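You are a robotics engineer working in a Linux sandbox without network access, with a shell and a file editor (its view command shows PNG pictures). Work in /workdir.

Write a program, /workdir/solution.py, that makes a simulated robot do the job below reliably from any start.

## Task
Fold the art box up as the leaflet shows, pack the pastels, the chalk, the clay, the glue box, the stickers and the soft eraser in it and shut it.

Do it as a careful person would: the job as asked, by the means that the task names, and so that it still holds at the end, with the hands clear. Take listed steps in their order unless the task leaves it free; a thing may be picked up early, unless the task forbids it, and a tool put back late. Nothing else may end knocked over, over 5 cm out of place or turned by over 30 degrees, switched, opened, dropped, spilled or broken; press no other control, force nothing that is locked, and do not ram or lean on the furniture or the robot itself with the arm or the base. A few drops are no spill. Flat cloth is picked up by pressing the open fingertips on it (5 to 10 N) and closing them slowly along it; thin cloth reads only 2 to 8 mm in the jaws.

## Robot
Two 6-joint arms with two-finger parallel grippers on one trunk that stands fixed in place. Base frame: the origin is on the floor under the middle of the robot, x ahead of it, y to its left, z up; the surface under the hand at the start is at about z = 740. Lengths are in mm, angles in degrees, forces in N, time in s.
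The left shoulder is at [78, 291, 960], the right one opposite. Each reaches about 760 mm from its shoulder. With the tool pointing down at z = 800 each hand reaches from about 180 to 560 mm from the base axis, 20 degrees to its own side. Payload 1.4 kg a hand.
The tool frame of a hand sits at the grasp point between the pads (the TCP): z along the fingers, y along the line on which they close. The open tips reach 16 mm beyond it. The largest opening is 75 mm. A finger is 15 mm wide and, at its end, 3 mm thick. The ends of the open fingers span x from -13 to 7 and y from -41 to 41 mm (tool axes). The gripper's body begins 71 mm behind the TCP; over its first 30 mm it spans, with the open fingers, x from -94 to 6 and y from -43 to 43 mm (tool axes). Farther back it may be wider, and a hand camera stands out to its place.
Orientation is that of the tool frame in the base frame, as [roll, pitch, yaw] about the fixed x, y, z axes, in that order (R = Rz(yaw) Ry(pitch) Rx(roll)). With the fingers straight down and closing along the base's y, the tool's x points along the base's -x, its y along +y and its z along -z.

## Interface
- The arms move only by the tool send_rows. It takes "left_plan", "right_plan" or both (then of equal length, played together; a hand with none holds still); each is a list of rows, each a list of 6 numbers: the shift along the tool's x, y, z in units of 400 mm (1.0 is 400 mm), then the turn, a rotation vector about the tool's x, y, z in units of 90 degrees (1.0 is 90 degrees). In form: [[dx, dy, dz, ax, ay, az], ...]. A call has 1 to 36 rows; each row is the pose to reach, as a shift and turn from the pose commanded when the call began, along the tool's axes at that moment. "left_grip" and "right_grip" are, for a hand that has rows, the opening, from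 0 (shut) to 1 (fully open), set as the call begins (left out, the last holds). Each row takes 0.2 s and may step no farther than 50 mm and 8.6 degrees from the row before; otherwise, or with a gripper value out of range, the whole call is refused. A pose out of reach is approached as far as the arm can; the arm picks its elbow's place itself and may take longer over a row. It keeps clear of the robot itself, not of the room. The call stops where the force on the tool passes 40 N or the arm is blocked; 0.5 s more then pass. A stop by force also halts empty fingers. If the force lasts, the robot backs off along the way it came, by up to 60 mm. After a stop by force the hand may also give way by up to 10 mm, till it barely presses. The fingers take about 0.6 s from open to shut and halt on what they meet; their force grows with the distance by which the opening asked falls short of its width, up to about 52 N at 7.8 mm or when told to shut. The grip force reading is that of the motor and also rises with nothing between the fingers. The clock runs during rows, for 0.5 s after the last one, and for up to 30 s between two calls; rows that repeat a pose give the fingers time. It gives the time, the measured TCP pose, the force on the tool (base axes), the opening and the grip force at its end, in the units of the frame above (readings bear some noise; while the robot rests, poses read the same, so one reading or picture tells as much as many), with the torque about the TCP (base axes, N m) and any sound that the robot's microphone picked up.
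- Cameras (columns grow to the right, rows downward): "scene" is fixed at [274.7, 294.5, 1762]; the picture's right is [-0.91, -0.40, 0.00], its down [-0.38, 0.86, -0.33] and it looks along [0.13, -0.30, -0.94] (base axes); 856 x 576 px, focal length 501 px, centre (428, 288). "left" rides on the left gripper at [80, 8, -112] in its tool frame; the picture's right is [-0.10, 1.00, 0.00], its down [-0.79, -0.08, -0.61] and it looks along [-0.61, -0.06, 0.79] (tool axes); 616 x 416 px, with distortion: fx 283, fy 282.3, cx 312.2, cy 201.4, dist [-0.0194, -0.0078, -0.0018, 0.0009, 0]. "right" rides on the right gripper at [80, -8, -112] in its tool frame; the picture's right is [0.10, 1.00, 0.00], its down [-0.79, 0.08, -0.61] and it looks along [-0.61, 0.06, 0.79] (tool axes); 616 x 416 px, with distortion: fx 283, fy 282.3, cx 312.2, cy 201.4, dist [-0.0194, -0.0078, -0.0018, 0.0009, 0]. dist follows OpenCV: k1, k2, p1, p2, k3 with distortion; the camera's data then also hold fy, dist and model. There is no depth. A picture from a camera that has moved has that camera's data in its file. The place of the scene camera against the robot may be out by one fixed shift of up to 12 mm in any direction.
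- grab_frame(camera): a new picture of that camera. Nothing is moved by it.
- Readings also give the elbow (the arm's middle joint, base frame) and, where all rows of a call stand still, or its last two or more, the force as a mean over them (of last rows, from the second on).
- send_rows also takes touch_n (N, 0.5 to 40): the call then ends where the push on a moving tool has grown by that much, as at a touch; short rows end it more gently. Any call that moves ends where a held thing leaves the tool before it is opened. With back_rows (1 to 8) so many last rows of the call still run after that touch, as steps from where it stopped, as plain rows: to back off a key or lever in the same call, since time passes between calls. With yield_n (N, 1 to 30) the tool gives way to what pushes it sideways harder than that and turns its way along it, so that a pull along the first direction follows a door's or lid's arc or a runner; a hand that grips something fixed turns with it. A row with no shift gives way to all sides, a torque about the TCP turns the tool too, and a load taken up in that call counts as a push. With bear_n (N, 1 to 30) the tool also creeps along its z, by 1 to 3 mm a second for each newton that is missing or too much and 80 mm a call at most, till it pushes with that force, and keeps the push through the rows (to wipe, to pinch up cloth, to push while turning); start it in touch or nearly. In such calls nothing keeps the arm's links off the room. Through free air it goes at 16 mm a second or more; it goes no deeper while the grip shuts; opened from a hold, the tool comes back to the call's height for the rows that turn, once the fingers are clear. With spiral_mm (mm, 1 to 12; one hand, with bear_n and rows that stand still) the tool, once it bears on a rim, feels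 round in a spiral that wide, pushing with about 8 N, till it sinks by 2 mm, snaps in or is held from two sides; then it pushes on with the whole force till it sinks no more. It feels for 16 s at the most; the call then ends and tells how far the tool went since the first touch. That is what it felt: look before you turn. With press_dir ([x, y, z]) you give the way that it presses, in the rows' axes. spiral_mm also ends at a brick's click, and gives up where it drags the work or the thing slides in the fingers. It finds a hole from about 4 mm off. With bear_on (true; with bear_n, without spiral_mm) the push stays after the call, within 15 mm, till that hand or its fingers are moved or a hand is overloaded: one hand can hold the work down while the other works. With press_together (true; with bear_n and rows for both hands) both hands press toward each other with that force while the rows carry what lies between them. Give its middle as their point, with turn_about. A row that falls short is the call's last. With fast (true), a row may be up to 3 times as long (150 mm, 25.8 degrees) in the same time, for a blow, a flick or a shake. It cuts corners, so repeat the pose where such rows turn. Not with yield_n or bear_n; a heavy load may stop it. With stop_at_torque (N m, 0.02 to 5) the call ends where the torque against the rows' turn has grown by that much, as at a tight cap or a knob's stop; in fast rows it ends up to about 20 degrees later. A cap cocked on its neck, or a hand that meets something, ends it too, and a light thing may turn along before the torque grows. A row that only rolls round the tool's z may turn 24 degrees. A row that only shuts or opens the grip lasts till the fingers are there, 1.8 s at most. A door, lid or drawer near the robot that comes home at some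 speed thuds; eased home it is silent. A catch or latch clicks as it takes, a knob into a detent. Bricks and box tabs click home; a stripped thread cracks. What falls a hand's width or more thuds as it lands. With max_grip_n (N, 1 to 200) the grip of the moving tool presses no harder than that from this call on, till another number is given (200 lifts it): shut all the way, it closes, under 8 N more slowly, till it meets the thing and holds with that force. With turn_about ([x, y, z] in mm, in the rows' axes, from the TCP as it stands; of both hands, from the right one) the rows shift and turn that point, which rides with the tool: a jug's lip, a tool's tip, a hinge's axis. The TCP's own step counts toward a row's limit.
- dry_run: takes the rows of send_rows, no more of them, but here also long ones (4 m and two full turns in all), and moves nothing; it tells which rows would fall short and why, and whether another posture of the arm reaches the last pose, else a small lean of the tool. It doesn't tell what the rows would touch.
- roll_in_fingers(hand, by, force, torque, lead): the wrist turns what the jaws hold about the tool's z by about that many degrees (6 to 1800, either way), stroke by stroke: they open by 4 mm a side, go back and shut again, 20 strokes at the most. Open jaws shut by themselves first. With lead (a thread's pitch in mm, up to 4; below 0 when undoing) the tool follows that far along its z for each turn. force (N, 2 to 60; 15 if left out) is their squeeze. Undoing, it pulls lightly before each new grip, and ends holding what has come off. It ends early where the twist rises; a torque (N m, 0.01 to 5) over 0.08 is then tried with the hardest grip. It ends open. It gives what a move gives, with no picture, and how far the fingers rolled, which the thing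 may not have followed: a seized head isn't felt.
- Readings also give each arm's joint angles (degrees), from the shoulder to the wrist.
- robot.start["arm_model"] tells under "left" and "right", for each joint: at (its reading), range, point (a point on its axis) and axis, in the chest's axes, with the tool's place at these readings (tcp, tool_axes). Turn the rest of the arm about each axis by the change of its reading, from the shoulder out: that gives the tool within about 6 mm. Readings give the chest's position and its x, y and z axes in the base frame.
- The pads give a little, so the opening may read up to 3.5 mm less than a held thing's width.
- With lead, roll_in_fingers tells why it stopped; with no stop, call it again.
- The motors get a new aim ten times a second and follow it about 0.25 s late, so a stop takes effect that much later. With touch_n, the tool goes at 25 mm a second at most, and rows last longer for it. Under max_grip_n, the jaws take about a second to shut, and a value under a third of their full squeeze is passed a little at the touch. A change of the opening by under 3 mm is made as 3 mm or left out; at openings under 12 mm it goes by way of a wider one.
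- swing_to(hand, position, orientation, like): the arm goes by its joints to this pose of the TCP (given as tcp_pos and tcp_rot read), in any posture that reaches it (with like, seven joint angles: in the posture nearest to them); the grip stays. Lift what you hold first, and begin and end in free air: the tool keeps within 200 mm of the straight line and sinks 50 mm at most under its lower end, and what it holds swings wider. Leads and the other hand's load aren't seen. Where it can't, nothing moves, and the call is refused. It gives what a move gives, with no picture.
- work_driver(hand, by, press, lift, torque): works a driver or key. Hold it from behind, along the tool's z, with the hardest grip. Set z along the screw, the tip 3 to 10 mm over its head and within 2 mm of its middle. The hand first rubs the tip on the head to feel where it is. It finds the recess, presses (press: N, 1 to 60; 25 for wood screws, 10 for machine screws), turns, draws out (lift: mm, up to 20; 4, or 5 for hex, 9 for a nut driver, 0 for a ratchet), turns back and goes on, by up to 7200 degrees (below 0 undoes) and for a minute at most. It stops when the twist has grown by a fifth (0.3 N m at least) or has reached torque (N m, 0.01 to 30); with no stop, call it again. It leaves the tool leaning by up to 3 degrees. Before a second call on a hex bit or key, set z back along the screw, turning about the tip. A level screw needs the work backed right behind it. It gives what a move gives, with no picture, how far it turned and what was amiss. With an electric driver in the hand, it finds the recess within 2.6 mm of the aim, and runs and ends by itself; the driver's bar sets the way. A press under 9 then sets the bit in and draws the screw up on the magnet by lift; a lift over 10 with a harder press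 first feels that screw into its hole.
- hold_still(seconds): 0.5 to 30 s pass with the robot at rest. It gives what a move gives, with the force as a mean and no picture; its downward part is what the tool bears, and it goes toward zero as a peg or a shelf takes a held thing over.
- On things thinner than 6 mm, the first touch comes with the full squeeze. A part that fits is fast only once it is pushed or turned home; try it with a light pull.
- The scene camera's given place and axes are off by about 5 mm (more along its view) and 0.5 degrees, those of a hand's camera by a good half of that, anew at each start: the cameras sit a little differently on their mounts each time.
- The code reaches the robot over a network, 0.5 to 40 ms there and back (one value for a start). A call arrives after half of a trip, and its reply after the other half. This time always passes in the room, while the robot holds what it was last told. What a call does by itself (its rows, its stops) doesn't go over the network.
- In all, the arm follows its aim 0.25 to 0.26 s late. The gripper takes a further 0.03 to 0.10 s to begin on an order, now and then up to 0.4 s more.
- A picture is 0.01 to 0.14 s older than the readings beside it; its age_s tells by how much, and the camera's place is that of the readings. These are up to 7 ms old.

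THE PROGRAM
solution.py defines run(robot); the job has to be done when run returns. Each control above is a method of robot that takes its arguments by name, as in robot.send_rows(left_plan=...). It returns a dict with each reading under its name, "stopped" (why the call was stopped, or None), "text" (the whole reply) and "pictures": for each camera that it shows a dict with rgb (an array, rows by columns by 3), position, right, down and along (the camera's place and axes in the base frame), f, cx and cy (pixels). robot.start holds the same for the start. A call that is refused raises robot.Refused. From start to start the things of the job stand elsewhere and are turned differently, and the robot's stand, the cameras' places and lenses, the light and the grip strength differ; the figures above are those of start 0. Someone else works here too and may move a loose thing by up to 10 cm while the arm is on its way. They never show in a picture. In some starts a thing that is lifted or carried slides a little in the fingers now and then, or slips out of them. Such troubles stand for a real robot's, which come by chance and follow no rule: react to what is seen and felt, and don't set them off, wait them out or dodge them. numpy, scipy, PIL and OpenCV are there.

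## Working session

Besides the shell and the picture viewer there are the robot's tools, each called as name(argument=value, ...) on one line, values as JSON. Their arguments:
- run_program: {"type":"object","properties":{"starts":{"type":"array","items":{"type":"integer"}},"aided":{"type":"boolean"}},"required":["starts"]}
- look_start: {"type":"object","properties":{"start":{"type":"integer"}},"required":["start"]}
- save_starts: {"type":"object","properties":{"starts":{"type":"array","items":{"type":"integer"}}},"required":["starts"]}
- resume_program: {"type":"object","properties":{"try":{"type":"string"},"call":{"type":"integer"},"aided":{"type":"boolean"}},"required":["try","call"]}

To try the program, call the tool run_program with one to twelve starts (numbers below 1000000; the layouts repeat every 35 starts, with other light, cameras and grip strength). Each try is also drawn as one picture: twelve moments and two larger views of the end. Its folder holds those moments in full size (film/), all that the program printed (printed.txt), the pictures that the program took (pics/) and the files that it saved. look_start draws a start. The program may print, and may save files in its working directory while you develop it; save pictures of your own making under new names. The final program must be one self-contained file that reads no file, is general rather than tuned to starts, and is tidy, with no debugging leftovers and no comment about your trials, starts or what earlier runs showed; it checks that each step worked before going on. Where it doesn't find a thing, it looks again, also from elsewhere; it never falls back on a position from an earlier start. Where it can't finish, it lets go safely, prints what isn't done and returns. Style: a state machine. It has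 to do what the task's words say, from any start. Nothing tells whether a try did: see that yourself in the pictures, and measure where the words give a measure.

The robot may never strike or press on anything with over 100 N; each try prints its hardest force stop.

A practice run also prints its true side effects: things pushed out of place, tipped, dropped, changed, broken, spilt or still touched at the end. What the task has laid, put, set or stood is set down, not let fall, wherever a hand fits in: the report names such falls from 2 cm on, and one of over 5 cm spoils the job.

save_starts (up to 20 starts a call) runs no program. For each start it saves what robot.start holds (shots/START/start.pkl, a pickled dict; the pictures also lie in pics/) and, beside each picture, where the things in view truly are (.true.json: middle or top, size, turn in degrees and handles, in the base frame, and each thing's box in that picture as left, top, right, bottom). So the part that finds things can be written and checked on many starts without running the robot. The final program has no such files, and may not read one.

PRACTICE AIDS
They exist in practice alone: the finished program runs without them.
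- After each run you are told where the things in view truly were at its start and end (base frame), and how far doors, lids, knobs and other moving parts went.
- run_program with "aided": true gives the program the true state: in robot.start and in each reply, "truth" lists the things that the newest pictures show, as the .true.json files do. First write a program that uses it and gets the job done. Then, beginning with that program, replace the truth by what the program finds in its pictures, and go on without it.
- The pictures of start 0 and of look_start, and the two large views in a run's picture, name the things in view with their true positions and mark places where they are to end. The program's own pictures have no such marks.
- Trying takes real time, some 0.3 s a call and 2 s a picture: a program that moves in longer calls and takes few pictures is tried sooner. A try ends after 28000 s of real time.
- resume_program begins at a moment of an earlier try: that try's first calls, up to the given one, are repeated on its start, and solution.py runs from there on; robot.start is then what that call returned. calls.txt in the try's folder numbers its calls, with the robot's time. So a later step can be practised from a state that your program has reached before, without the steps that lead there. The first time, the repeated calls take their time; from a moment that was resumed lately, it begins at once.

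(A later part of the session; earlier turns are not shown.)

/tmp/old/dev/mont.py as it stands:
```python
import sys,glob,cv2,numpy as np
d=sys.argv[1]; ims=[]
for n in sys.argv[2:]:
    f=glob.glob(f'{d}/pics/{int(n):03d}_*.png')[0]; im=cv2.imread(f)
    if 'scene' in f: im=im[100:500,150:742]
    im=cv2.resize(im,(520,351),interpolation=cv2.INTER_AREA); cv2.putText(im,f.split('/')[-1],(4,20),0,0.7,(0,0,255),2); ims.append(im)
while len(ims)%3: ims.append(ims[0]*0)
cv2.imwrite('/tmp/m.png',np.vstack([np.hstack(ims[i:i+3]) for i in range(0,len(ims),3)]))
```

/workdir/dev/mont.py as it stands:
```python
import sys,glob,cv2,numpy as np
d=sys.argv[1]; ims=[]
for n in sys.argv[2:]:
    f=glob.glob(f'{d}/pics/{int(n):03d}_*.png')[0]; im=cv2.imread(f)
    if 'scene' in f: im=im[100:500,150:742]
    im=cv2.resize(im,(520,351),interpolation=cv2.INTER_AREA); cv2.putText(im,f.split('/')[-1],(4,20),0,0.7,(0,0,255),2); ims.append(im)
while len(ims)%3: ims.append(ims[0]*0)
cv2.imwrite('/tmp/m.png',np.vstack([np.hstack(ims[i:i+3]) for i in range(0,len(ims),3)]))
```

```bash
cd /workdir; awk '$2>735 && $2<960' runs/116_start3126/calls.txt | tr '\n' ';'; echo; ls runs/116_start3126/pics | grep png | tail -70 | tr '\n' ' '; cat src/i_survey.py
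```

```text
395 739.8 s send_rows;396 741.8 s send_rows;397 743.7 s send_rows;398 745.0 s send_rows;399 746.9 s send_rows;400 748.3 s send_rows;401 748.4 s grab_frame;402 748.4 s grab_frame;403 748.7 s grab_frame;404 748.8 s grab_frame;405 748.8 s grab_frame;406 753.2 s send_rows;407 753.2 s grab_frame;408 753.2 s grab_frame;409 756.0 s send_rows;410 757.5 s send_rows;411 758.4 s send_rows;412 761.9 s send_rows;413 763.5 s send_rows;414 770.9 s send_rows;415 772.8 s send_rows;416 774.7 s send_rows;417 776.2 s send_rows;418 778.2 s send_rows;419 779.9 s send_rows;420 779.9 s grab_frame;421 779.9 s grab_frame;422 780.1 s grab_frame;423 780.2 s grab_frame;424 780.2 s grab_frame;425 782.5 s send_rows;426 783.9 s send_rows;427 785.5 s send_rows;428 788.5 s send_rows;429 788.5 s grab_frame;430 788.6 s grab_frame;431 788.6 s grab_frame;432 792.9 s send_rows;433 794.0 s send_rows;434 801.7 s send_rows;435 804.0 s send_rows;436 805.6 s send_rows;437 808.7 s send_rows;438 812.0 s send_rows;439 812.0 s grab_frame;440 812.1 s grab_frame;441 812.1 s grab_frame;442 814.8 s send_rows;443 818.3 s send_rows;444 818.3 s grab_frame;445 818.4 s grab_frame;446 818.4 s grab_frame;447 821.7 s send_rows;448 827.8 s send_rows;449 833.4 s send_rows;450 834.7 s send_rows;451 836.1 s send_rows;452 836.2 s grab_frame;453 836.2 s grab_frame;454 836.2 s grab_frame;455 839.2 s send_rows;456 841.8 s send_rows;457 841.8 s grab_frame;458 844.9 s send_rows;459 844.9 s grab_frame;460 844.9 s grab_frame;461 845.0 s grab_frame;462 848.2 s send_rows;463 849.5 s send_rows;464 851.0 s send_rows;465 858.7 s send_rows;466 860.3 s send_rows;467 861.6 s send_rows;468 863.8 s send_rows;469 866.1 s send_rows;470 866.1 s grab_frame;471 866.2 s grab_frame;472 866.2 s grab_frame;473 868.8 s send_rows;474 868.8 s grab_frame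;475 868.8 s grab_frame;476 868.9 s grab_frame;477 872.0 s send_rows;478 873.3 s send_rows;479 874.9 s send_rows;480 882.8 s send_rows;481 884.3 s send_rows;482 885.6 s send_rows;483 887.9 s send_rows;484 889.5 s send_rows;485 889.5 s grab_frame;486 889.5 s grab_frame;487 889.6 s grab_frame;488 892.1 s send_rows;489 892.1 s grab_frame;490 892.2 s grab_frame;491 892.2 s grab_frame;492 895.4 s send_rows;493 896.7 s send_rows;494 898.2 s send_rows;495 902.0 s send_rows;496 904.5 s send_rows;497 904.5 s grab_frame;498 904.6 s grab_frame;499 904.6 s grab_frame;500 907.7 s send_rows;501 908.8 s send_rows;502 910.1 s send_rows;503 911.5 s send_rows;504 913.0 s send_rows;505 914.3 s send_rows;506 916.5 s send_rows;507 918.8 s send_rows;508 918.8 s grab_frame;509 918.9 s grab_frame;510 918.9 s grab_frame;511 922.8 s send_rows;512 922.8 s grab_frame;513 922.8 s grab_frame;514 922.9 s grab_frame;515 925.9 s send_rows;516 927.2 s send_rows;517 928.7 s send_rows;518 940.0 s send_rows;519 941.5 s send_rows;520 942.9 s send_rows;521 944.8 s send_rows;522 948.0 s send_rows;523 948.0 s grab_frame;524 948.1 s grab_frame;525 948.1 s grab_frame;526 952.5 s send_rows;527 952.5 s grab_frame;528 952.6 s grab_frame;529 952.6 s grab_frame;530 955.6 s send_rows;531 957.0 s send_rows;532 958.5 s send_rows;
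436_scene.png 448_right.png 449_scene.png 450_scene.png 451_left.png 452_right.png 457_scene.png 458_left.png 459_right.png 467_scene.png 468_left.png 469_right.png 472_scene.png 473_left.png 474_right.png 480_scene.png 481_left.png 482_right.png 485_scene.png 487_scene.png 488_left.png 489_right.png 498_scene.png 499_left.png 500_right.png 502_scene.png 503_left.png 504_right.png 513_scene.png 514_left.png 515_right.png 517_scene.png 518_left.png 519_right.png 525_scene.png 526_left.png 527_right.png 536_scene.png 537_left.png 538_right.png 540_scene.png 541_left.png 542_right.png 551_scene.png 552_left.png 553_right.png 555_scene.png 556_left.png 557_right.png 566_scene.png 567_left.png 568_right.png 570_scene.png 571_left.png 572_right.png 574_scene.png 575_left.png 576_right.png 585_scene.png 586_left.png 587_right.png 589_scene.png 590_left.png 591_right.png 600_scene.png 601_left.png 602_right.png 604_scene.png 605_left.png 606_right.png 

# ---------------------------------------------------------------- looking round

# where the left hand stands to look round (x, y, heading, pitch); the right one stands opposite, but not as far out
STATIONS = ((330, 230, -55, 5), (350, 300, -5, 15), (340, 310, 40, 5), (260, 470, 15, 0), (320, 310, -10, -15))
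MORE_STATIONS = ((430, 330, 25, 10), (440, 200, -20, 5), (280, 320, 70, -10), (400, 330, -40, -10))


class Lost(Trouble):
    """The pictures do not show the box near where it was."""


class Lookout(Body):
    """Finds the box, the things and the table, and keeps track of them."""
    table = None
    strays = frozenset()  # the things that have been noticed to lie elsewhere than they did

    def rest(self, arm):
        """Takes an arm out of the way, to its own side."""
        if gap(arm.goal, REST[arm.side]).max() > 1:
            self.travel(arm, REST[arm.side])

    def look_round(self, stations):
        """Pictures of the whole table, from both hands and from the scene camera."""
        views = []
        for x, y, heading, pitch in stations:
            for arm in (self.left, self.right):
                out, turn = (y, heading) if arm.name == 'left' or y < 400 else (330, 0)
                station = pose([x, -out * arm.kin.sign, 965], hand_down(-turn * arm.kin.sign, pitch))
                if self.margin(arm, [station], OPEN)[0] > 0:
                    with contextlib.suppress(NoWay):
                        self.travel(arm, station, OPEN)
            views += [self.see(self.left.camera), self.see(self.right.camera)]
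            views += [self.see(self.scene)] if abs(heading) > 5 else []
        return views

    def look_at_blank(self, arm, count=5):
        """Pictures of the blank's corners from postures that differ as much as they can."""
        random = np.random.default_rng(0)
        corners = [app(self.box.floor, [x, y, 0]) for x in (-110, 110) for y in (-120, 120)]
        poses = np.array([tip_at(corners[k % 4], hand_down(*random.uniform([-100, -30, -30], [100, 30, 30])),
                                 (-20, 0, random.uniform(130, 220))) for k in range(600)])
        poses = poses[self.margin(arm, poses, OPEN, touching=()) > 20]
        postures, chosen = arm.solve(poses)[0], []
        spacing = np.linalg.norm(postures - postures.mean(0), axis=1)
        for _ in range(min(count, len(poses))):
            chosen.append(spacing.argmax())
            spacing = np.linalg.norm(postures[:, None] - postures[chosen], axis=-1).min(1)
        views = []
        while chosen:
            chosen.sort(key=lambda k: -np.linalg.norm(postures[k] - arm.q))
            self.travel(arm, poses[chosen.pop()])
            views.append(self.see(arm.camera))
        self.rest(arm)
        return views

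    def look(self, doubt=ON_TABLE, earlier=(), **ranges):
        """Brings the box up to date from all three cameras; if its edges are not where they were, it is sought anew."""
        before = self.box
        if doubt is not IN_HAND:
            self.box = self.box.but(on_table(*self.box.floor[:2, 3], yaw_of(self.box.floor)))
        self.views = [self.see(camera) for camera in (self.scene, self.left.camera, self.right.camera)] + list(earlier)
        box = track(self.box, self.views, ranges, doubt).box
        share = borne_out(box, self.views)
        if share < 0.55 and doubt is not IN_HAND:
            self.log('  lost', round(share, 2))
            for view in self.views:
                view.pose = view.expected()
            other = track(locate(self.box, self.views), self.views, ranges, 2.5 * ON_TABLE).box
            box = other if borne_out(other, self.views) > share + 0.1 else box
            if borne_out(box, self.views) < 0.35:
                raise Lost('the box is not where it was')
        self.box = box
        self.blocks.update({name: Block(box.floor @ inv(before.floor) @ block.pose, block.size)
                            for name, block in self.blocks.items() if name in THINGS and before.holds(block)})
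        self.notice_moves(self.views)

    def notice_moves(self, views):
        """Finds again the things on the table that some pictures show to have moved; tells whether there are any."""
        moved = {}
        for name, before in self.blocks.items():
            if name in THINGS and not self.box.holds(before) and has_left(name, before, views):
                block = find_thing(name, self.table.crop(views, self.box), self.box, self.things(but=name), cells_near(before, 130))
                if block and block.size == before.size and gap(block.pose, before.pose)[0] > 20:
                    moved[name] = block
                    self.log('  moved', name, before.pose[:2, 3].round(), block.pose[:2, 3].round())
        self.blocks.update(moved)
        self.strays = self.strays.union(moved)
        return bool(moved)

    def seek_box(self):
        """Looks all round for a box that has strayed far."""
        self.box = locate(self.box, self.look_round(STATIONS), 3)
        for arm in (self.left, self.right):
            self.rest(arm)

    def vantage(self, arm, middle, sights, shun, roam=0):
        """A pose, unlike those of the views in shun, from which the hand's camera best sees something round a point.

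        For a view, sights gives each part's points that are in sight and how many it has in all.
        """
        random = np.random.default_rng(len(shun))
        poses = np.array([tip_at(middle, hand_down(*random.uniform([-130, -25, -25], [130, 30, 25])),
                                 random.uniform([-20, -40, 90], [30, 40, 210])) for _ in range(300)])
        poses[:, :2, 3] += random.uniform(-roam, roam, (len(poses), 2))
        poses = poses[self.margin(arm, poses, OPEN, touching=()) > 15][:60]
        partner, view = self.other(arm), copy.copy(arm.camera.latest)
        centres, radii = partner.kin.balls(partner.q, partner.opening)

        def worth(T):
            view.pose, shares = T @ arm.camera.seat, []
            for points, count in sights(view):
                rays, balls = points - view.pose[:3, 3], centres - view.pose[:3, 3]
                along = np.clip(rays @ balls.T / (rays ** 2).sum(1, keepdims=True), 0, 1)
                shares.append(np.sqrt((np.linalg.norm(along[..., None] * rays[:, None] - balls, axis=-1) > radii + 12).all(1).sum() / count))
            alike = sum(np.exp(-np.linalg.norm(view.pose[:3, 3] - other.pose[:3, 3]) / 80) for other in shun)
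            return np.mean(shares) + min(shares) - alike - gap(T, arm.pose) @ [0.0005, 0.002]

        return max(poses, key=worth, default=arm.pose)

    def face_panels(self, arm, ranges, shun=()):
        """Takes a hand to where its camera sees some panels wherever they are in their ranges."""
        states = [self.box] + [self.box.but(**{name: ends[k] for name, ends in ranges.items()}) for k in (0, 1)]

        def sights(view):
            return [(edges.points[edges.panel == k], (RIM_PANEL == k).sum()) for box in states
                    for edges in [visible_edges(box, view, np.isin(NAMES, list(ranges)))] for k in map(NAMES.index, ranges)]

        self.travel(arm, self.vantage(arm, np.mean([box.corners(name).mean(0) for box in states for name in ranges], 0), sights, shun), OPEN)

    def face_thing(self, arm, name, block, shun=()):
        """Takes a hand to where its camera sees a thing and the room round it."""
        points = np.vstack([Block(block.pose, np.add(block.size, [more, more, 0])).corners() for more in (0, 12, 24)])

        def sights(view):
            sight = in_sight(view, block.pose[:3, 3], self.box, self.things(but=name))
            return [(points[sample(sight, view.project(points)[None])[0] > 0.5], len(points))]

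        self.travel(arm, self.vantage(arm, block.pose[:3, 3], sights, shun), OPEN)

    def look_at_gap(self, views):
        """Pictures of the part of the table within reach that the views show least of."""
        points = np.dstack([GRID, np.full(GRID.shape[:2], TABLE + 10)])
        arms = self.left, self.right
        wanted = (self.table.top() & ~footprint(self.box) & (TRUNK.room(points + [0, 0, 100], 0) > 0)
                  & (np.minimum(*(stretch(arm, points) for arm in arms)) < 320))
        wanted = wanted / (1 + from_above(self.table.crop(views, self.box), [1] * len(views))[1]) ** 2
        middle = points.reshape(-1, 3)[cv2.GaussianBlur(wanted, (0, 0), 25 / CELL).argmax()]
        spots = points[(wanted > wanted.max() / 3) & (np.linalg.norm(points - middle, axis=-1) < 120)][::5]
        arm = min(arms, key=lambda arm: np.linalg.norm(middle - arm.kin.base))

        def sights(view):
            open_to_view = TRUNK.room(np.linspace(spots, view.pose[:3, 3], 12), 5).min(0) > 0
            return [(spots[open_to_view & (sample(view.free, view.project(spots)[None])[0] > 0.5)], len(spots))]

        found = []
        with contextlib.suppress(NoWay):
            for _ in range(2 * bool(len(spots))):
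                self.travel(arm, self.vantage(arm, middle, sights, found + views[-2:], 150), OPEN)
                found.append(self.see(arm.camera))
        return found

    def inspect(self, arm, doubt=ON_TABLE, **ranges):
        """Measures some creases with the help of a free hand, from one place after another till they are seen well."""
        earlier, expected = [], self.box.angles
        for _ in range(3):
            self.box = self.box.but(**expected)
            self.face_panels(arm, ranges, earlier)
            self.look(doubt, earlier, **ranges)
            earlier.append(arm.camera.latest)
            evidence = [support(self.box, self.views, np.isin(NAMES, name)) for name in ranges]
            self.log('  evidence', np.round(evidence).tolist())
            if all(found > max(0.5 * count, 8) for found, count in evidence):
                return

    def things(self, but=None):
        return [block for name, block in self.blocks.items() if name in THINGS and name != but]

    def find_near(self, name, before, views, looks):
        """A thing that is near where it was, from these pictures and at least so many looks of the nearer hand."""
        near, arm = cells_near(before, 160), min((self.left, self.right), key=lambda arm: gap(arm.pose, before.pose)[0])
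        for look in range(4):
            if look:
                with contextlib.suppress(NoWay):
                    self.face_thing(arm, name, before, [view for view in views if view.camera is arm.camera])
                views += [self.see(arm.camera), self.see(self.scene)]
            if views and look >= looks:
                block = find_thing(name, self.table.crop(views, self.box), self.box, self.things(but=name), near, before.pose[2, 3] - TABLE)
                if block and (lies_flat(block, self.things(but=name)) or look > 1):
                    return block
        return None

    def check_spots(self, name, views, where):
        """A thing from close looks at the spots that have its colour in some views; None if it is at none of them."""
        spots = colour_spots(views, [coloured(view, name) for view in views], where, 10)[:2]
        return next(filter(None, (self.find_near(name, Block(pose(point), THINGS[name].size), [], 1) for point, _ in spots)), None)

    def search(self, names, views, rounds, where):
        """Finds these things in the cells where, looking from more places while one is missing; gives those that stay so."""
        missing, rounds = list(names), [*rounds, None, None]
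        while missing and rounds:
            stations = rounds.pop(0)
            views += self.look_at_gap(views) if stations is None else self.look_round(stations)
            cropped = self.table.crop(views, self.box)
            for name in list(missing):
                block = find_thing(name, cropped, self.box, self.things(but=name), where)
                if not block and not rounds:
                    block = self.check_spots(name, cropped, where)
                if block:
                    self.blocks[name] = block
                    missing.remove(name)
        for arm in (self.left, self.right):
            self.rest(arm)
        return missing

    def find_again(self, name, views=(), looks=0):
        """Brings a thing up to date: from close by if it is near where it was, else by looking all round."""
        views = list(views)
        block = self.find_near(name, self.blocks[name], views, looks) if name in self.blocks else None
        if block:
            self.blocks[name] = block
        elif self.search([name], views, (STATIONS, MORE_STATIONS), self.table.top()):
            if name in self.blocks and not self.box.holds(self.blocks[name]):
                del self.blocks[name]
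            raise Trouble(f'the {name} is not to be seen')
        self.found(name, views, self.blocks[name])

    def survey(self):
        for arm in (self.left, self.right):
            self.anchor(arm)
        views = self.look_round(STATIONS)
        self.record(views)
        blank = find_blank(views)
        if blank is None:
            views += self.look_round(MORE_STATIONS)
            blank = find_blank(views)
        if blank is None:
            raise Trouble('the flat box is not to be seen')
        if blank.floor[1, 1] < 0 and self.mirror == 1:
            self.reset(-1)
            return 'survey'
        self.box = blank
        self.table = self.blocks['table'] = Table(views, blank, [])
        views += self.look_at_blank(self.right) + self.look_at_blank(self.left)
        self.box = calibrate(blank, views, 2)[0]
        self.record(views)
        self.search(THINGS, views, ((), MORE_STATIONS), self.table.top() & ~footprint(self.box))
        self.table = self.blocks['table'] = Table(views, self.box, self.things())
        self.record(views)
        return 'plan_work'
```

```bash
cd /workdir; ls runs/116_start3126/pics | grep png | tail -100 | head -32 | tr '\n' ' '; python3 dev/mont.py runs/116_start3126 450 451 452 457 458 459 467 468 469 472 473 474; cp /tmp/m.png /tmp/m1.png; python3 dev/mont.py runs/116_start3122 510 511 512 515 516;  cp /tmp/m.png /tmp/m2.png
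```

```text
358_right.png 360_left.png 361_scene.png 372_left.png 373_scene.png 374_scene.png 375_left.png 376_right.png 378_left.png 379_scene.png 390_left.png 391_scene.png 392_scene.png 393_left.png 394_right.png 397_right.png 398_scene.png 410_right.png 411_scene.png 412_scene.png 413_left.png 414_right.png 416_right.png 417_scene.png 429_right.png 430_scene.png 431_scene.png 432_left.png 433_right.png 435_right.png 436_scene.png 448_right.png 
```

View /tmp/m1.png

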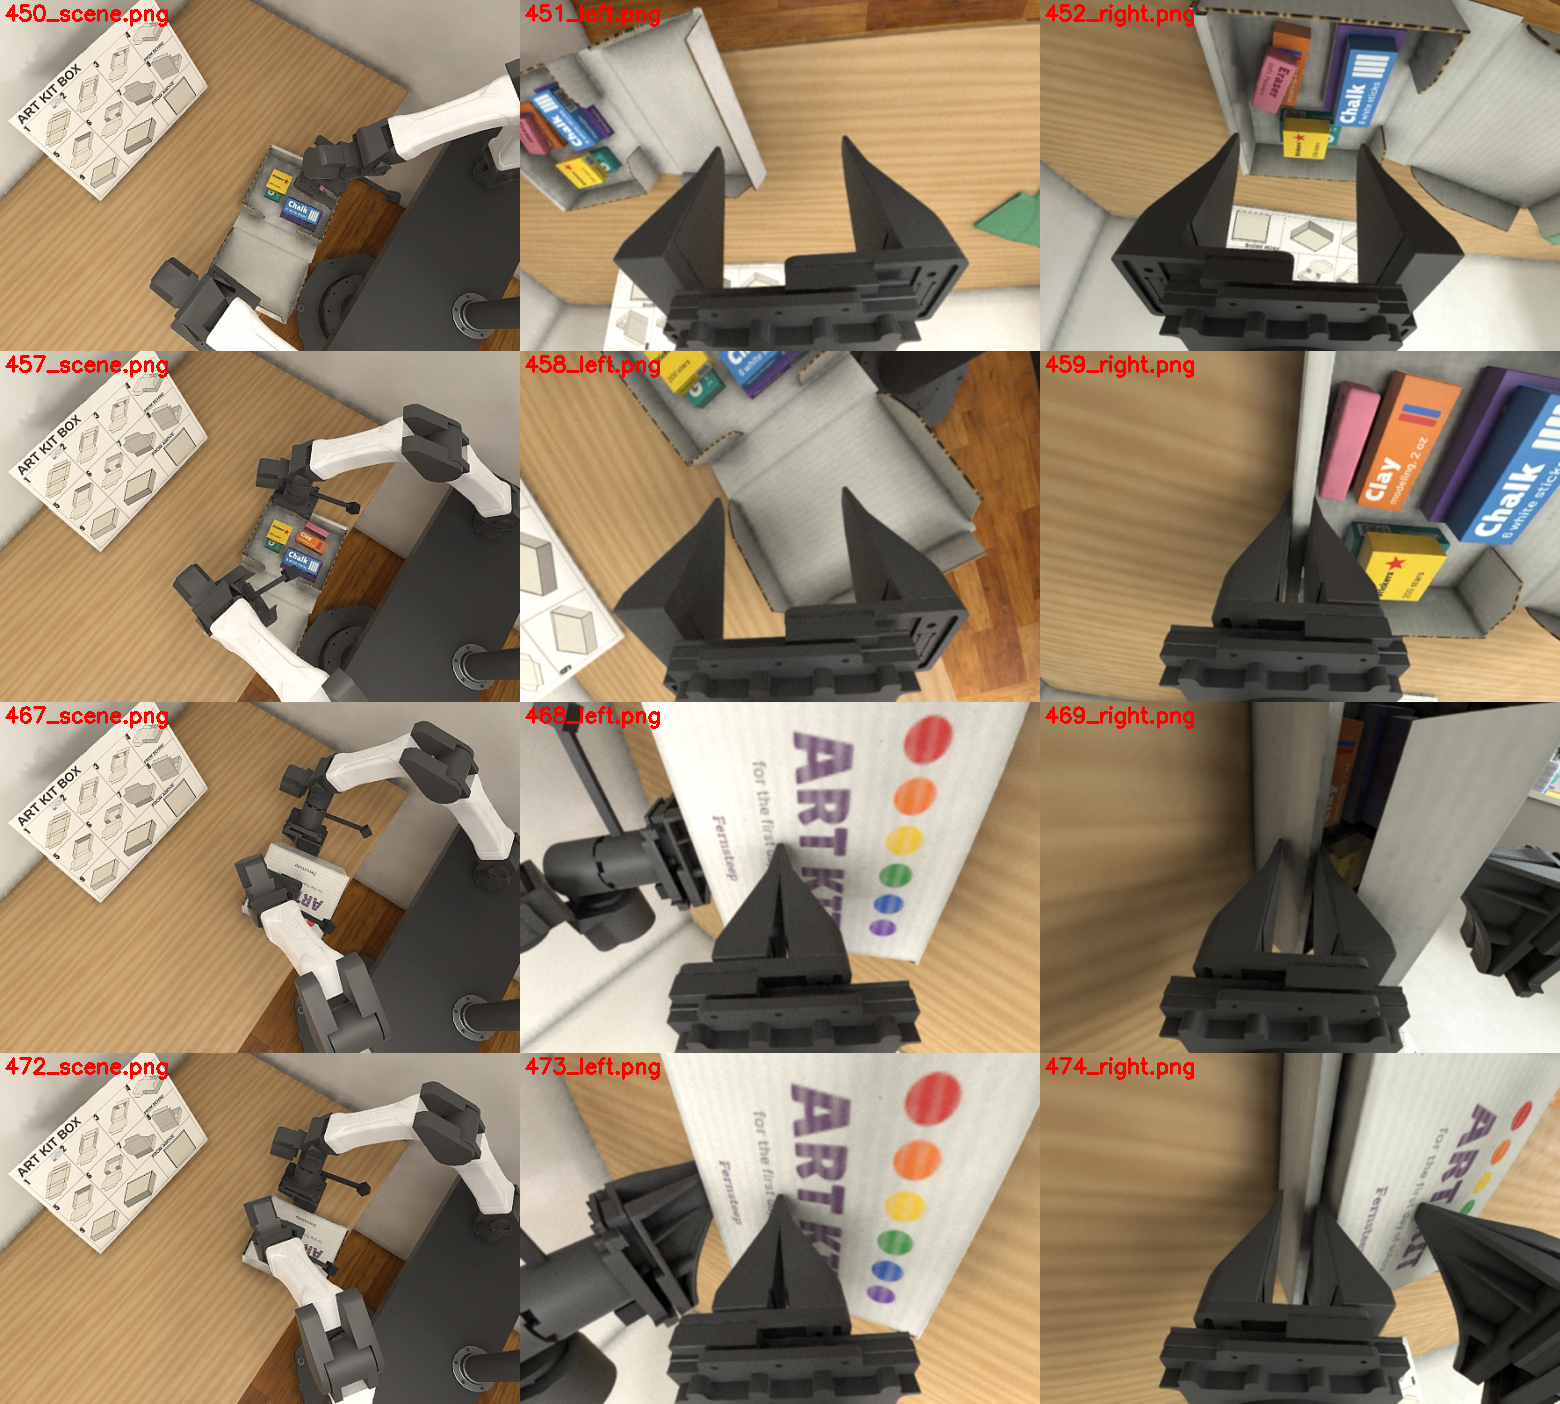

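View /tmp/m2.png

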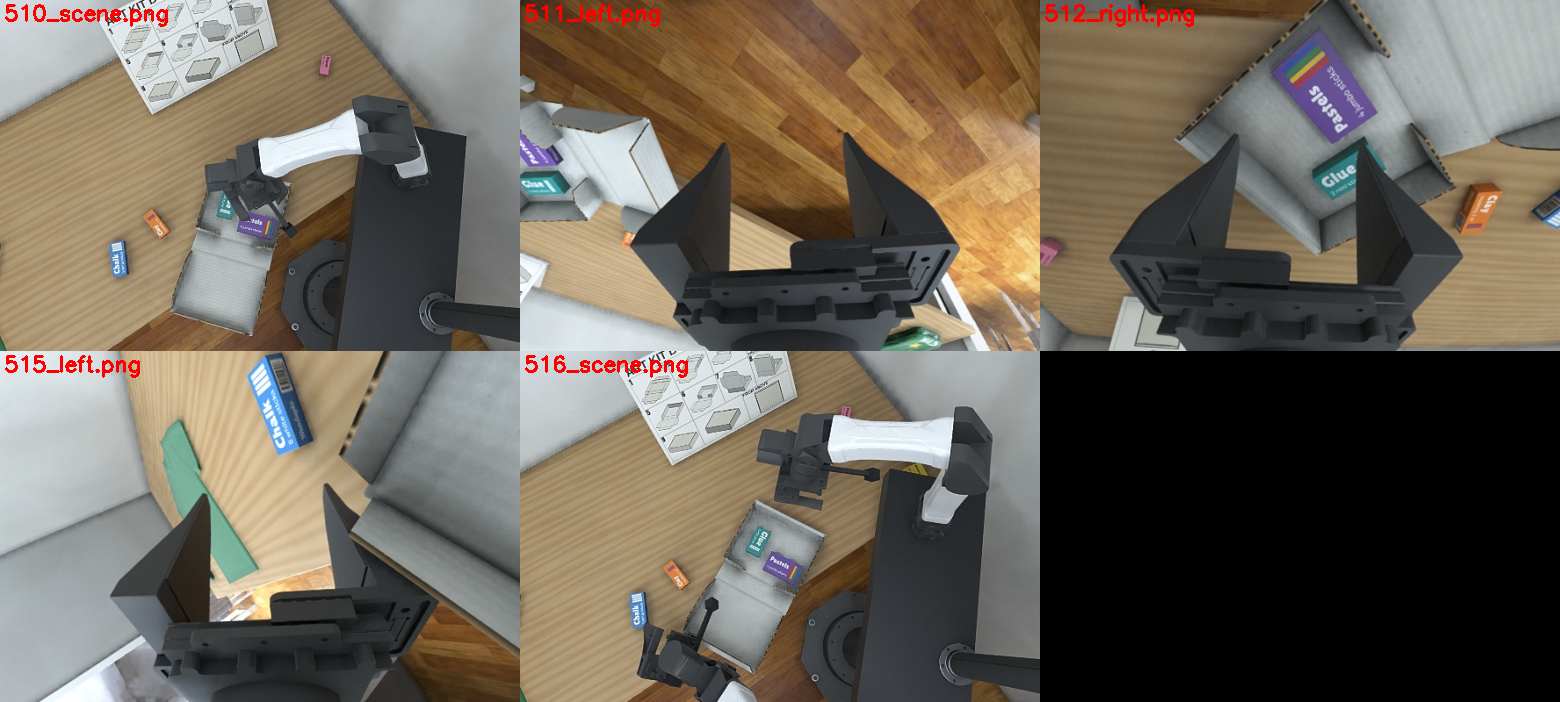

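```bash
cd /workdir/dev; python3 mk2.py -; cat ../solution.py; cd ..; python3 dev/mont.py runs/116_start3126 432 433 435 436 448 449 480 481 482 487 488 489
```

```text
import sys; sys.path.insert(0,'/workdir/dev')
from harness2 import *
def run(robot): launch(robot,None)
```

run_program(starts=[3122,3126], aided=true)

```text
start 3122: the program ran to its end; ended at 1177 s after 655 calls; force stops 0; side effects: none; picture: runs/117_start3122/film.png
truly, at the start (base frame, mm): art box middle [358.0, -341.0, 741.0], turned -66.0 degrees; pastels middle [771.0, -144.0, 748.0], turned -113.0 degrees; art box inside top [360.0, -340.0, 743.0], turned -66.0 degrees; chalk middle [713.0, 35.0, 750.0], turned -68.0 degrees; clay middle [643.0, -70.0, 749.0], turned -38.0 degrees; glue box middle [379.0, -687.0, 750.0], turned -41.0 degrees; stickers middle [67.0, -482.0, 750.0], turned 125.0 degrees; soft eraser middle [321.0, -582.0, 748.0], turned 133.0 degrees; art box front wall middle [255.0, -387.0, 741.0], turned to -0.0 degrees (shut 90.0, open 0.0); art box wall top middle [227.0, -399.0, 741.0], turned to -0.0 degrees (shut 90.0, open 0.0); art box inner wall middle [200.0, -410.0, 741.0], turned to -0.0 degrees (shut 90.0, open 0.0); art box right front ear middle [307.0, -503.0, 741.0], turned to -0.0 degrees (shut 90.0, open 0.0); art box left front ear middle [204.0, -269.0, 741.0], turned to -0.0 degrees (shut 90.0, open 0.0); art box right side middle [410.0, -458.0, 741.0], turned to 0.0 degrees (shut 90.0, open 0.0); art box left side middle [306.0, -224.0, 741.0], turned to 0.0 degrees (shut 90.0, open 0.0); art box back wall middle [462.0, -295.0, 741.0], turned to -0.0 degrees (shut 90.0, open 0.0)
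truly, at the end (base frame, mm): art box middle [395.0, -163.0, 741.0], turned 1.0 degrees; art box wall top middle [396.0, -247.0, 795.0], turned to 90.1 degrees (shut 90.0, open 0.0); art box front wall middle [396.0, -250.0, 768.0], turned to 89.5 degrees (shut 90.0, open 0.0); art box inner wall middle [396.0, -243.0, 768.0], turned to 89.2 degrees (shut 90.0, open 0.0); art box lid flap middle [396.0, -238.0, 768.0], turned to 86.0 degrees (shut 90.0, open 0.0); art box lid middle [395.0, -156.0, 792.0], turned to 93.8 degrees (shut 90.0, open 0.0); art box left lid wing middle [297.0, -160.0, 772.0], turned to 88.1 degrees (shut 90.0, open 0.0); art box left side middle [294.0, -165.0, 768.0], turned to 89.8 degrees (shut 90.0, open 0.0); art box right lid wing middle [493.0, -158.0, 772.0], turned to 88.3 degrees (shut 90.0, open 0.0); art box right side middle [497.0, -162.0, 768.0], turned to 89.7 degrees (shut 90.0, open 0.0); art box back wall middle [394.0, -75.0, 768.0], turned to 87.7 degrees (shut 90.0, open 0.0); art kit leaflet middle [641.0, -573.0, 873.0], turned -140.0 degrees
truly, parts that move: art box front wall turns from 90 (shut) to 0 (open) degrees: -0 at the start, -0 to 90.5 on the way, 89.5 at the end; art box wall top turns from 90 (shut) to 0 (open) degrees: -0 at the start, -0 to 97.4 on the way, 90.1 at the end; art box inner wall turns from 90 (shut) to 0 (open) degrees: -0 at the start, -0 to 119.9 on the way, 89.2 at the end; art box right front ear turns from 90 (shut) to 0 (open) degrees: -0 at the start, -75.1 to 145.7 on the way, 89.6 at the end; art box left front ear turns from 90 (shut) to 0 (open) degrees: -0 at the start, -78.6 to 145 on the way, 89.6 at the end; art box right side turns from 90 (shut) to 0 (open) degrees: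 0 at the start, 0 to 160.5 on the way, 89.7 at the end; art box left side turns from 90 (shut) to 0 (open) degrees: 0 at the start, 0 to 161.3 on the way, 89.8 at the end; art box back wall turns from 90 (shut) to 0 (open) degrees: -0 at the start, -2.1 to 90.5 on the way, 87.7 at the end

start 3126: the program ran to its end; ended at 864 s after 480 calls; force stops 0; side effects: none; picture: runs/117_start3126/film.png
truly, at the start (base frame, mm): art box middle [510.0, -111.0, 741.0], turned -23.0 degrees; pastels middle [383.0, 380.0, 748.0], turned 157.0 degrees; art box inside top [510.0, -110.0, 743.0], turned -23.0 degrees; chalk middle [523.0, 324.0, 750.0], turned 163.0 degrees; clay middle [714.0, 280.0, 749.0], turned 130.0 degrees; glue box middle [399.0, -425.0, 750.0], turned 20.0 degrees; stickers middle [594.0, -390.0, 750.0], turned 37.0 degrees; soft eraser middle [737.0, -361.0, 748.0], turned -50.0 degrees; art box left front ear middle [348.0, -165.0, 741.0], turned to -0.0 degrees (shut 90.0, open 0.0); art box front wall middle [465.0, -216.0, 741.0], turned to -0.0 degrees (shut 90.0, open 0.0); art box left side middle [392.0, -61.0, 741.0], turned to 0.0 degrees (shut 90.0, open 0.0); art box wall top middle [453.0, -243.0, 741.0], turned to -0.0 degrees (shut 90.0, open 0.0); art box inner wall middle [442.0, -270.0, 741.0], turned to -0.0 degrees (shut 90.0, open 0.0); art box left back ear middle [436.0, 42.0, 741.0], turned to 0.0 degrees (shut 90.0, open 0.0); art box left lid wing middle [490.0, 141.0, 741.0], turned to 0.0 degrees (shut 90.0, open 0.0); art box right front ear middle [583.0, -265.0, 741.0], turned to -0.0 degrees (shut 90.0, open 0.0)
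truly, at the end (base frame, mm): art box left front ear middle [344.0, -134.0, 768.0], turned to 89.6 degrees (shut 90.0, open 0.0); art box wall top middle [415.0, -122.0, 795.0], turned to 85.8 degrees (shut 90.0, open 0.0); art box front wall middle [416.0, -125.0, 768.0], turned to 89.5 degrees (shut 90.0, open 0.0); art box inner wall middle [415.0, -118.0, 769.0], turned to 93.4 degrees (shut 90.0, open 0.0); art box lid flap middle [414.0, -114.0, 766.0], turned to 85.3 degrees (shut 90.0, open 0.0); art box left side middle [301.0, -57.0, 768.0], turned to 89.7 degrees (shut 90.0, open 0.0); art box left lid wing middle [304.0, -52.0, 770.0], turned to 88.1 degrees (shut 90.0, open 0.0); art box lid middle [400.0, -33.0, 791.0], turned to 94.5 degrees (shut 90.0, open 0.0); art box back wall middle [386.0, 47.0, 768.0], turned to 87.8 degrees (shut 90.0, open 0.0); art box right side middle [501.0, -22.0, 768.0], turned to 89.7 degrees (shut 90.0, open 0.0)
truly, parts that move: art box left front ear turns from 90 (shut) to 0 (open) degrees: -0 at the start, -76.7 to 145 on the way, 89.6 at the end; art box front wall turns from 90 (shut) to 0 (open) degrees: -0 at the start, -0 to 90.5 on the way, 89.5 at the end; art box left side turns from 90 (shut) to 0 (open) degrees: 0 at the start, 0 to 160.8 on the way, 89.7 at the end; art box wall top turns from 90 (shut) to 0 (open) degrees: -0 at the start, -0 to 96.6 on the way, 85.8 at the end; art box inner wall turns from 90 (shut) to 0 (open) degrees: -0 at the start, -0 to 120.4 on the way, 93.4 at the end; art box left back ear turns from 90 (shut) to 0 (open) degrees: 0 at the start, -76.7 to 172 on the way, 89.5 at the end; art box left lid wing turns from 90 (shut) to 0 (open) degrees: 0 at the start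, -0.2 to 149.1 on the way, 88.1 at the end; art box right front ear turns from 90 (shut) to 0 (open) degrees: -0 at the start, -46.1 to 145.6 on the way, 89.6 at the end
```

View /tmp/m.png

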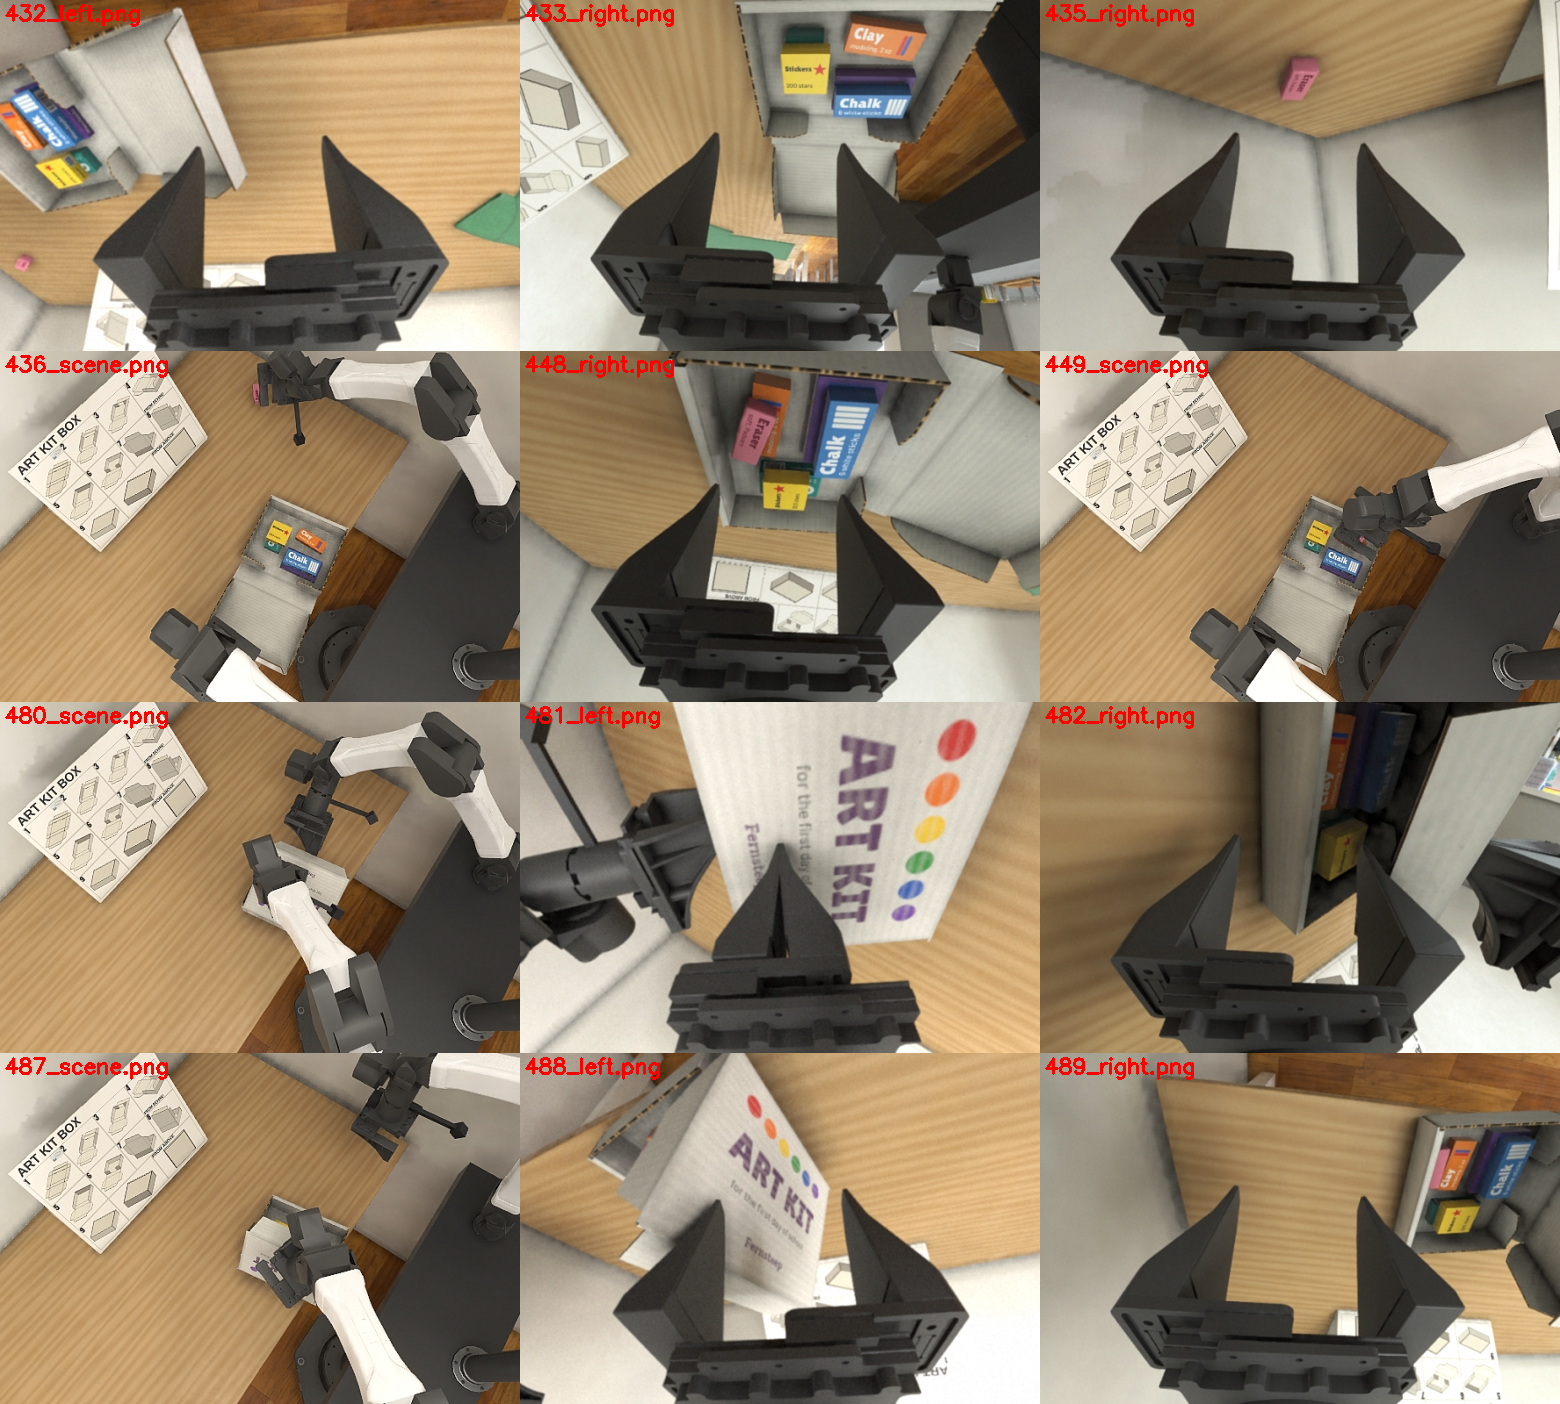

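```bash
cd /workdir; awk '$1>=484 && $1<=520' runs/116_start3122/calls.txt | tr '\n' ';'; echo; cat src/c_box.py | head -60; sed -n 1,68p src/e_where.py; grep -n "put \|pick " runs/117_start3126/log.txt runs/117_start3122/log.txt | cut -c1-170
```

```text
484 892.0 s grab_frame;485 893.6 s send_rows;486 895.8 s send_rows;487 897.3 s send_rows;488 898.3 s send_rows;489 904.6 s send_rows;490 906.3 s send_rows;491 908.0 s send_rows;492 909.5 s send_rows;493 910.8 s send_rows;494 912.6 s send_rows;495 914.1 s send_rows;496 915.1 s swing_to;497 915.9 s send_rows;498 916.9 s send_rows;499 918.2 s send_rows;500 920.4 s send_rows;501 922.1 s send_rows;502 923.1 s swing_to;503 923.9 s send_rows;504 925.1 s send_rows;505 926.4 s send_rows;506 928.1 s send_rows;507 929.6 s send_rows;508 930.6 s swing_to;509 931.3 s send_rows;510 932.3 s send_rows;511 933.6 s send_rows;512 935.0 s send_rows;513 936.3 s send_rows;514 937.2 s swing_to;515 938.0 s send_rows;516 939.0 s send_rows;517 940.3 s send_rows;518 941.6 s send_rows;519 942.9 s send_rows;520 943.8 s swing_to;


# ---------------------------------------------------------------- the box

TABLE, CARD = 740.0, 2.8
Panel = namedtuple('Panel', 'parent hinge heading outline')


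def strip(length, width, end_width=None):
    end_width = end_width or width
    return np.array([(0, -width / 2), (length, -end_width / 2), (length, end_width / 2), (0, width / 2)])


def flipped(outline):
    return outline[::-1] * [1, -1]


EAR = np.array([(0, -23.2), (59.9, -23.2), (59.9, 14.5), (39.9, 24.5), (0, 24.5)])
WING = np.array([(0, -75.5), (12.9, -71.8), (27.9, -56.4), (44.6, -26.8), (44.6, 57.8), (0, 75.3)])

# The box's frame lies in the middle of its floor, x across the box and y toward the lid. A panel's frame lies in
# the middle of its crease, u away from the crease, v along it and n toward the inside. Hinge and heading place the
# crease on the parent. The near side is the one toward the robot.
PANELS = {
    'floor': Panel(None, (0, 0), 0, rectangle(203, 173.2)),
    'far': Panel('floor', (101.5, 0), 0, strip(52.8, 166.4)),
    'near': Panel('floor', (-101.5, 0), 180, strip(52.8, 166.4)),
    'far_front_ear': Panel('far', (26.4, -83.2), -90, EAR),
    'far_back_ear': Panel('far', (26.4, 83.2), 90, flipped(EAR)),
    'near_front_ear': Panel('near', (26.4, 83.2), 90, flipped(EAR)),
    'near_back_ear': Panel('near', (26.4, -83.2), -90, EAR),
    'front': Panel('floor', (0, -86.6), -90, strip(53.1, 203)),
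    'top': Panel('front', (53.1, 0), 0, strip(6.8, 198)),
    'inner': Panel('top', (6.8, 0), 0, strip(50.1, 197.2, 191.4)),
    'back': Panel('floor', (0, 86.6), 90, strip(53.1, 203)),
    'lid': Panel('back', (53.1, 0), 0, strip(163.1, 194.2)),
    'flap': Panel('lid', (163.1, 0), 0, strip(45, 184.4, 160.6)),
    'far_wing': Panel('lid', (81.5, -97.1), -90, WING),
    'near_wing': Panel('lid', (81.5, 97.1), 90, flipped(WING)),
}


class Box:
    """Where the box's floor is and how far each crease is folded."""

    def __init__(self, floor, angles=()):
        self.floor = floor
        self.angles = {**dict.fromkeys(list(PANELS)[1:], 0.0), **dict(angles)}
        self.frames = {'floor': floor}

    def but(self, floor=None, **angles):
        return Box(self.floor if floor is None else floor, {**self.angles, **angles})

    def __getitem__(self, name):
        """The pose of a panel."""
        if name not in self.frames:
            panel = PANELS[name]
            self.frames[name] = self[panel.parent] @ pose([*panel.hinge, 0], Rz(panel.heading) @ Ry(-self.angles[name]))
        return self.frames[name]



# ---------------------------------------------------------------- finding things on the table

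CELL = 4
GRID = np.stack(np.meshgrid(np.arange(-20, 900, CELL), np.arange(-820, 820, CELL), indexing='ij'), -1).astype(float)
Thing = namedtuple('Thing', 'size hue')
THINGS = {
    'pastels': Thing((92, 54, 17), (0.08, 0.8)),
    'glue box': Thing((72, 40, 20), (-0.85, 0.29)),
    'stickers': Thing((50, 50, 20), (-0.03, -0.74)),
    'chalk': Thing((85, 36, 21), (-0.62, 0.7)),
    'clay': Thing((75, 30, 18), (0.36, -0.36)),
    'soft eraser': Thing((60, 26, 16), (0.3, 0.45)),
}


def from_above(views, images, height=0):
    """For each cell of the table: the images' mean value there, and how many of the views see it."""
    total = seen = 0
    for view, image in zip(views, images):
        points = np.dstack([GRID, np.full(GRID.shape[:2], TABLE + height)])
        pixels, steep = view.project(points), np.clip(-4 * unit(points - view.pose[:3, 3])[..., 2] - 0.6, 0, 1)
        total, seen = total + steep * sample(image * view.free, pixels), seen + steep * sample(view.free, pixels)
    return (total / (seen + 0.3)).astype(np.float32), seen


def footprint(box, margin=0):
    """The cells that lie under the box or within margin of it."""
    cells = np.zeros(GRID.shape[:2], np.uint8)
    for name in NAMES:
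        corners = (box.corners(name)[:, :2] - GRID[0, 0]) / CELL
        cv2.fillConvexPoly(cells, np.round(corners[:, ::-1]).astype(np.int32), 1)
    return ndimage.distance_transform_edt(1 - cells) * CELL <= margin


def blank_guesses(views):
    """The places that look like card of the flat blank's shape amid wood, the likeliest first."""
    middle, half, boxes = np.array(GRID.shape[:2]) // 2, 100, []
    shape = Box(on_table(*GRID[tuple(middle)], 0))
    inner, outer = (footprint(shape, margin)[tuple(slice(k - half, k + half + 1) for k in middle)] for margin in (0, 30))
    kernel = (inner / inner.sum() - (outer ^ inner) / (outer ^ inner).sum()).astype(np.float32)
    for names in (['scene'], ['left'], ['right'], ['scene', 'left', 'right']):
        some = [view for view in views if view.camera.name in names]
        evidence, guesses = from_above(some, [view.blank for view in some])[0], []
        for yaw in range(-180, 180, 4):
            turned = cv2.warpAffine(kernel, cv2.getRotationMatrix2D((half, half), yaw, 1), kernel.shape)
            score = cv2.filter2D(evidence, -1, turned, borderType=cv2.BORDER_CONSTANT) * (GRID[..., 0] < 650)
            guesses.append((score.max(), *GRID.reshape(-1, 2)[score.argmax()], yaw))
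        best = max(guesses)
        reverse = max(guess for guess in guesses if abs(wrap(guess[3] - best[3])) > 120)
        boxes += [Box(on_table(*guess[1:])) for guess in (best, reverse)]
    return sorted(boxes, key=lambda box: -sum(max(swivel(box, view, 10)[1], 0) for view in views))


def find_blank(views):
    """The flat blank, with the cameras calibrated on it; None if the pictures do not bear out any guess."""
    for box in blank_guesses(views)[:4]:
        for view in views:
            view.camera.mount = np.zeros(6)
            if view.camera.arm:
                view.camera.arm.kin = Kinematics(view.camera.arm.side, 0 * ARM_DOUBT)
        for doubt in (10, 6, 3):
            box, sighted = calibrate(box, views, doubt)
        if len(sighted) > 0.6 * len(views):
            return box
    return None

runs/117_start3126/log.txt:121:  pick pastels left [1.7 0.3]
runs/117_start3126/log.txt:127:  put pastels [2.3 1. ]
runs/117_start3126/log.txt:131:  pick chalk left [4.1 0.6]
runs/117_start3126/log.txt:137:  put chalk [2.5 1.1]
runs/117_start3126/log.txt:141:  pick clay left [1.9 0.8]
runs/117_start3126/log.txt:154:  pick clay left [0.8 0.2]
runs/117_start3126/log.txt:160:  put clay [6.8 3.3]
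runs/117_start3126/log.txt:164:  pick glue box right [2.4 1.4]
runs/117_start3126/log.txt:170:  put glue box [2.9 0.9]
runs/117_start3126/log.txt:174:  pick stickers right [3.7 0.1]
runs/117_start3126/log.txt:180:  put stickers [6.5 2.4]
runs/117_start3126/log.txt:184:  pick soft eraser right [0.1 0.6]
runs/117_start3126/log.txt:190:  put soft eraser [2.8 6.3]
runs/117_start3122/log.txt:7:  pick soft eraser right [2. 0.]
runs/117_start3122/log.txt:11:  pick soft eraser right [87.8  0.3]
runs/117_start3122/log.txt:13:  pick soft eraser right [3.  0.3]
runs/117_start3122/log.txt:19:  put soft eraser [1.  1.3]
runs/117_start3122/log.txt:165:  pick glue box right [1.9 2.9]
runs/117_start3122/log.txt:171:  put glue box [4.3 0.7]
runs/117_start3122/log.txt:176:  pick pastels right [2.2 0. ]
runs/117_start3122/log.txt:186:  pick pastels right [1.3 0.7]
runs/117_start3122/log.txt:192:  put pastels [2.9 3.5]
runs/117_start3122/log.txt:197:  pick chalk left [2.6 2. ]
runs/117_start3122/log.txt:208:  pick chalk left [3.7 0.1]
runs/117_start3122/log.txt:214:  put chalk [6.8 5. ]
runs/117_start3122/log.txt:219:  pick clay right [2.2 0.5]
runs/117_start3122/log.txt:232:  pick clay right [2.  0.1]
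runs/117_start3122/log.txt:238:  put clay [6.1 0.5]
runs/117_start3122/log.txt:242:  pick soft eraser right [2.  0.1]
runs/117_start3122/log.txt:248:  put soft eraser [2.6 0.7]
runs/117_start3122/log.txt:253:  pick stickers right [0.7 0.8]
runs/117_start3122/log.txt:263:  pick stickers right [0.8 0.1]
runs/117_start3122/log.txt:269:  put stickers [7.7 0.7]
```

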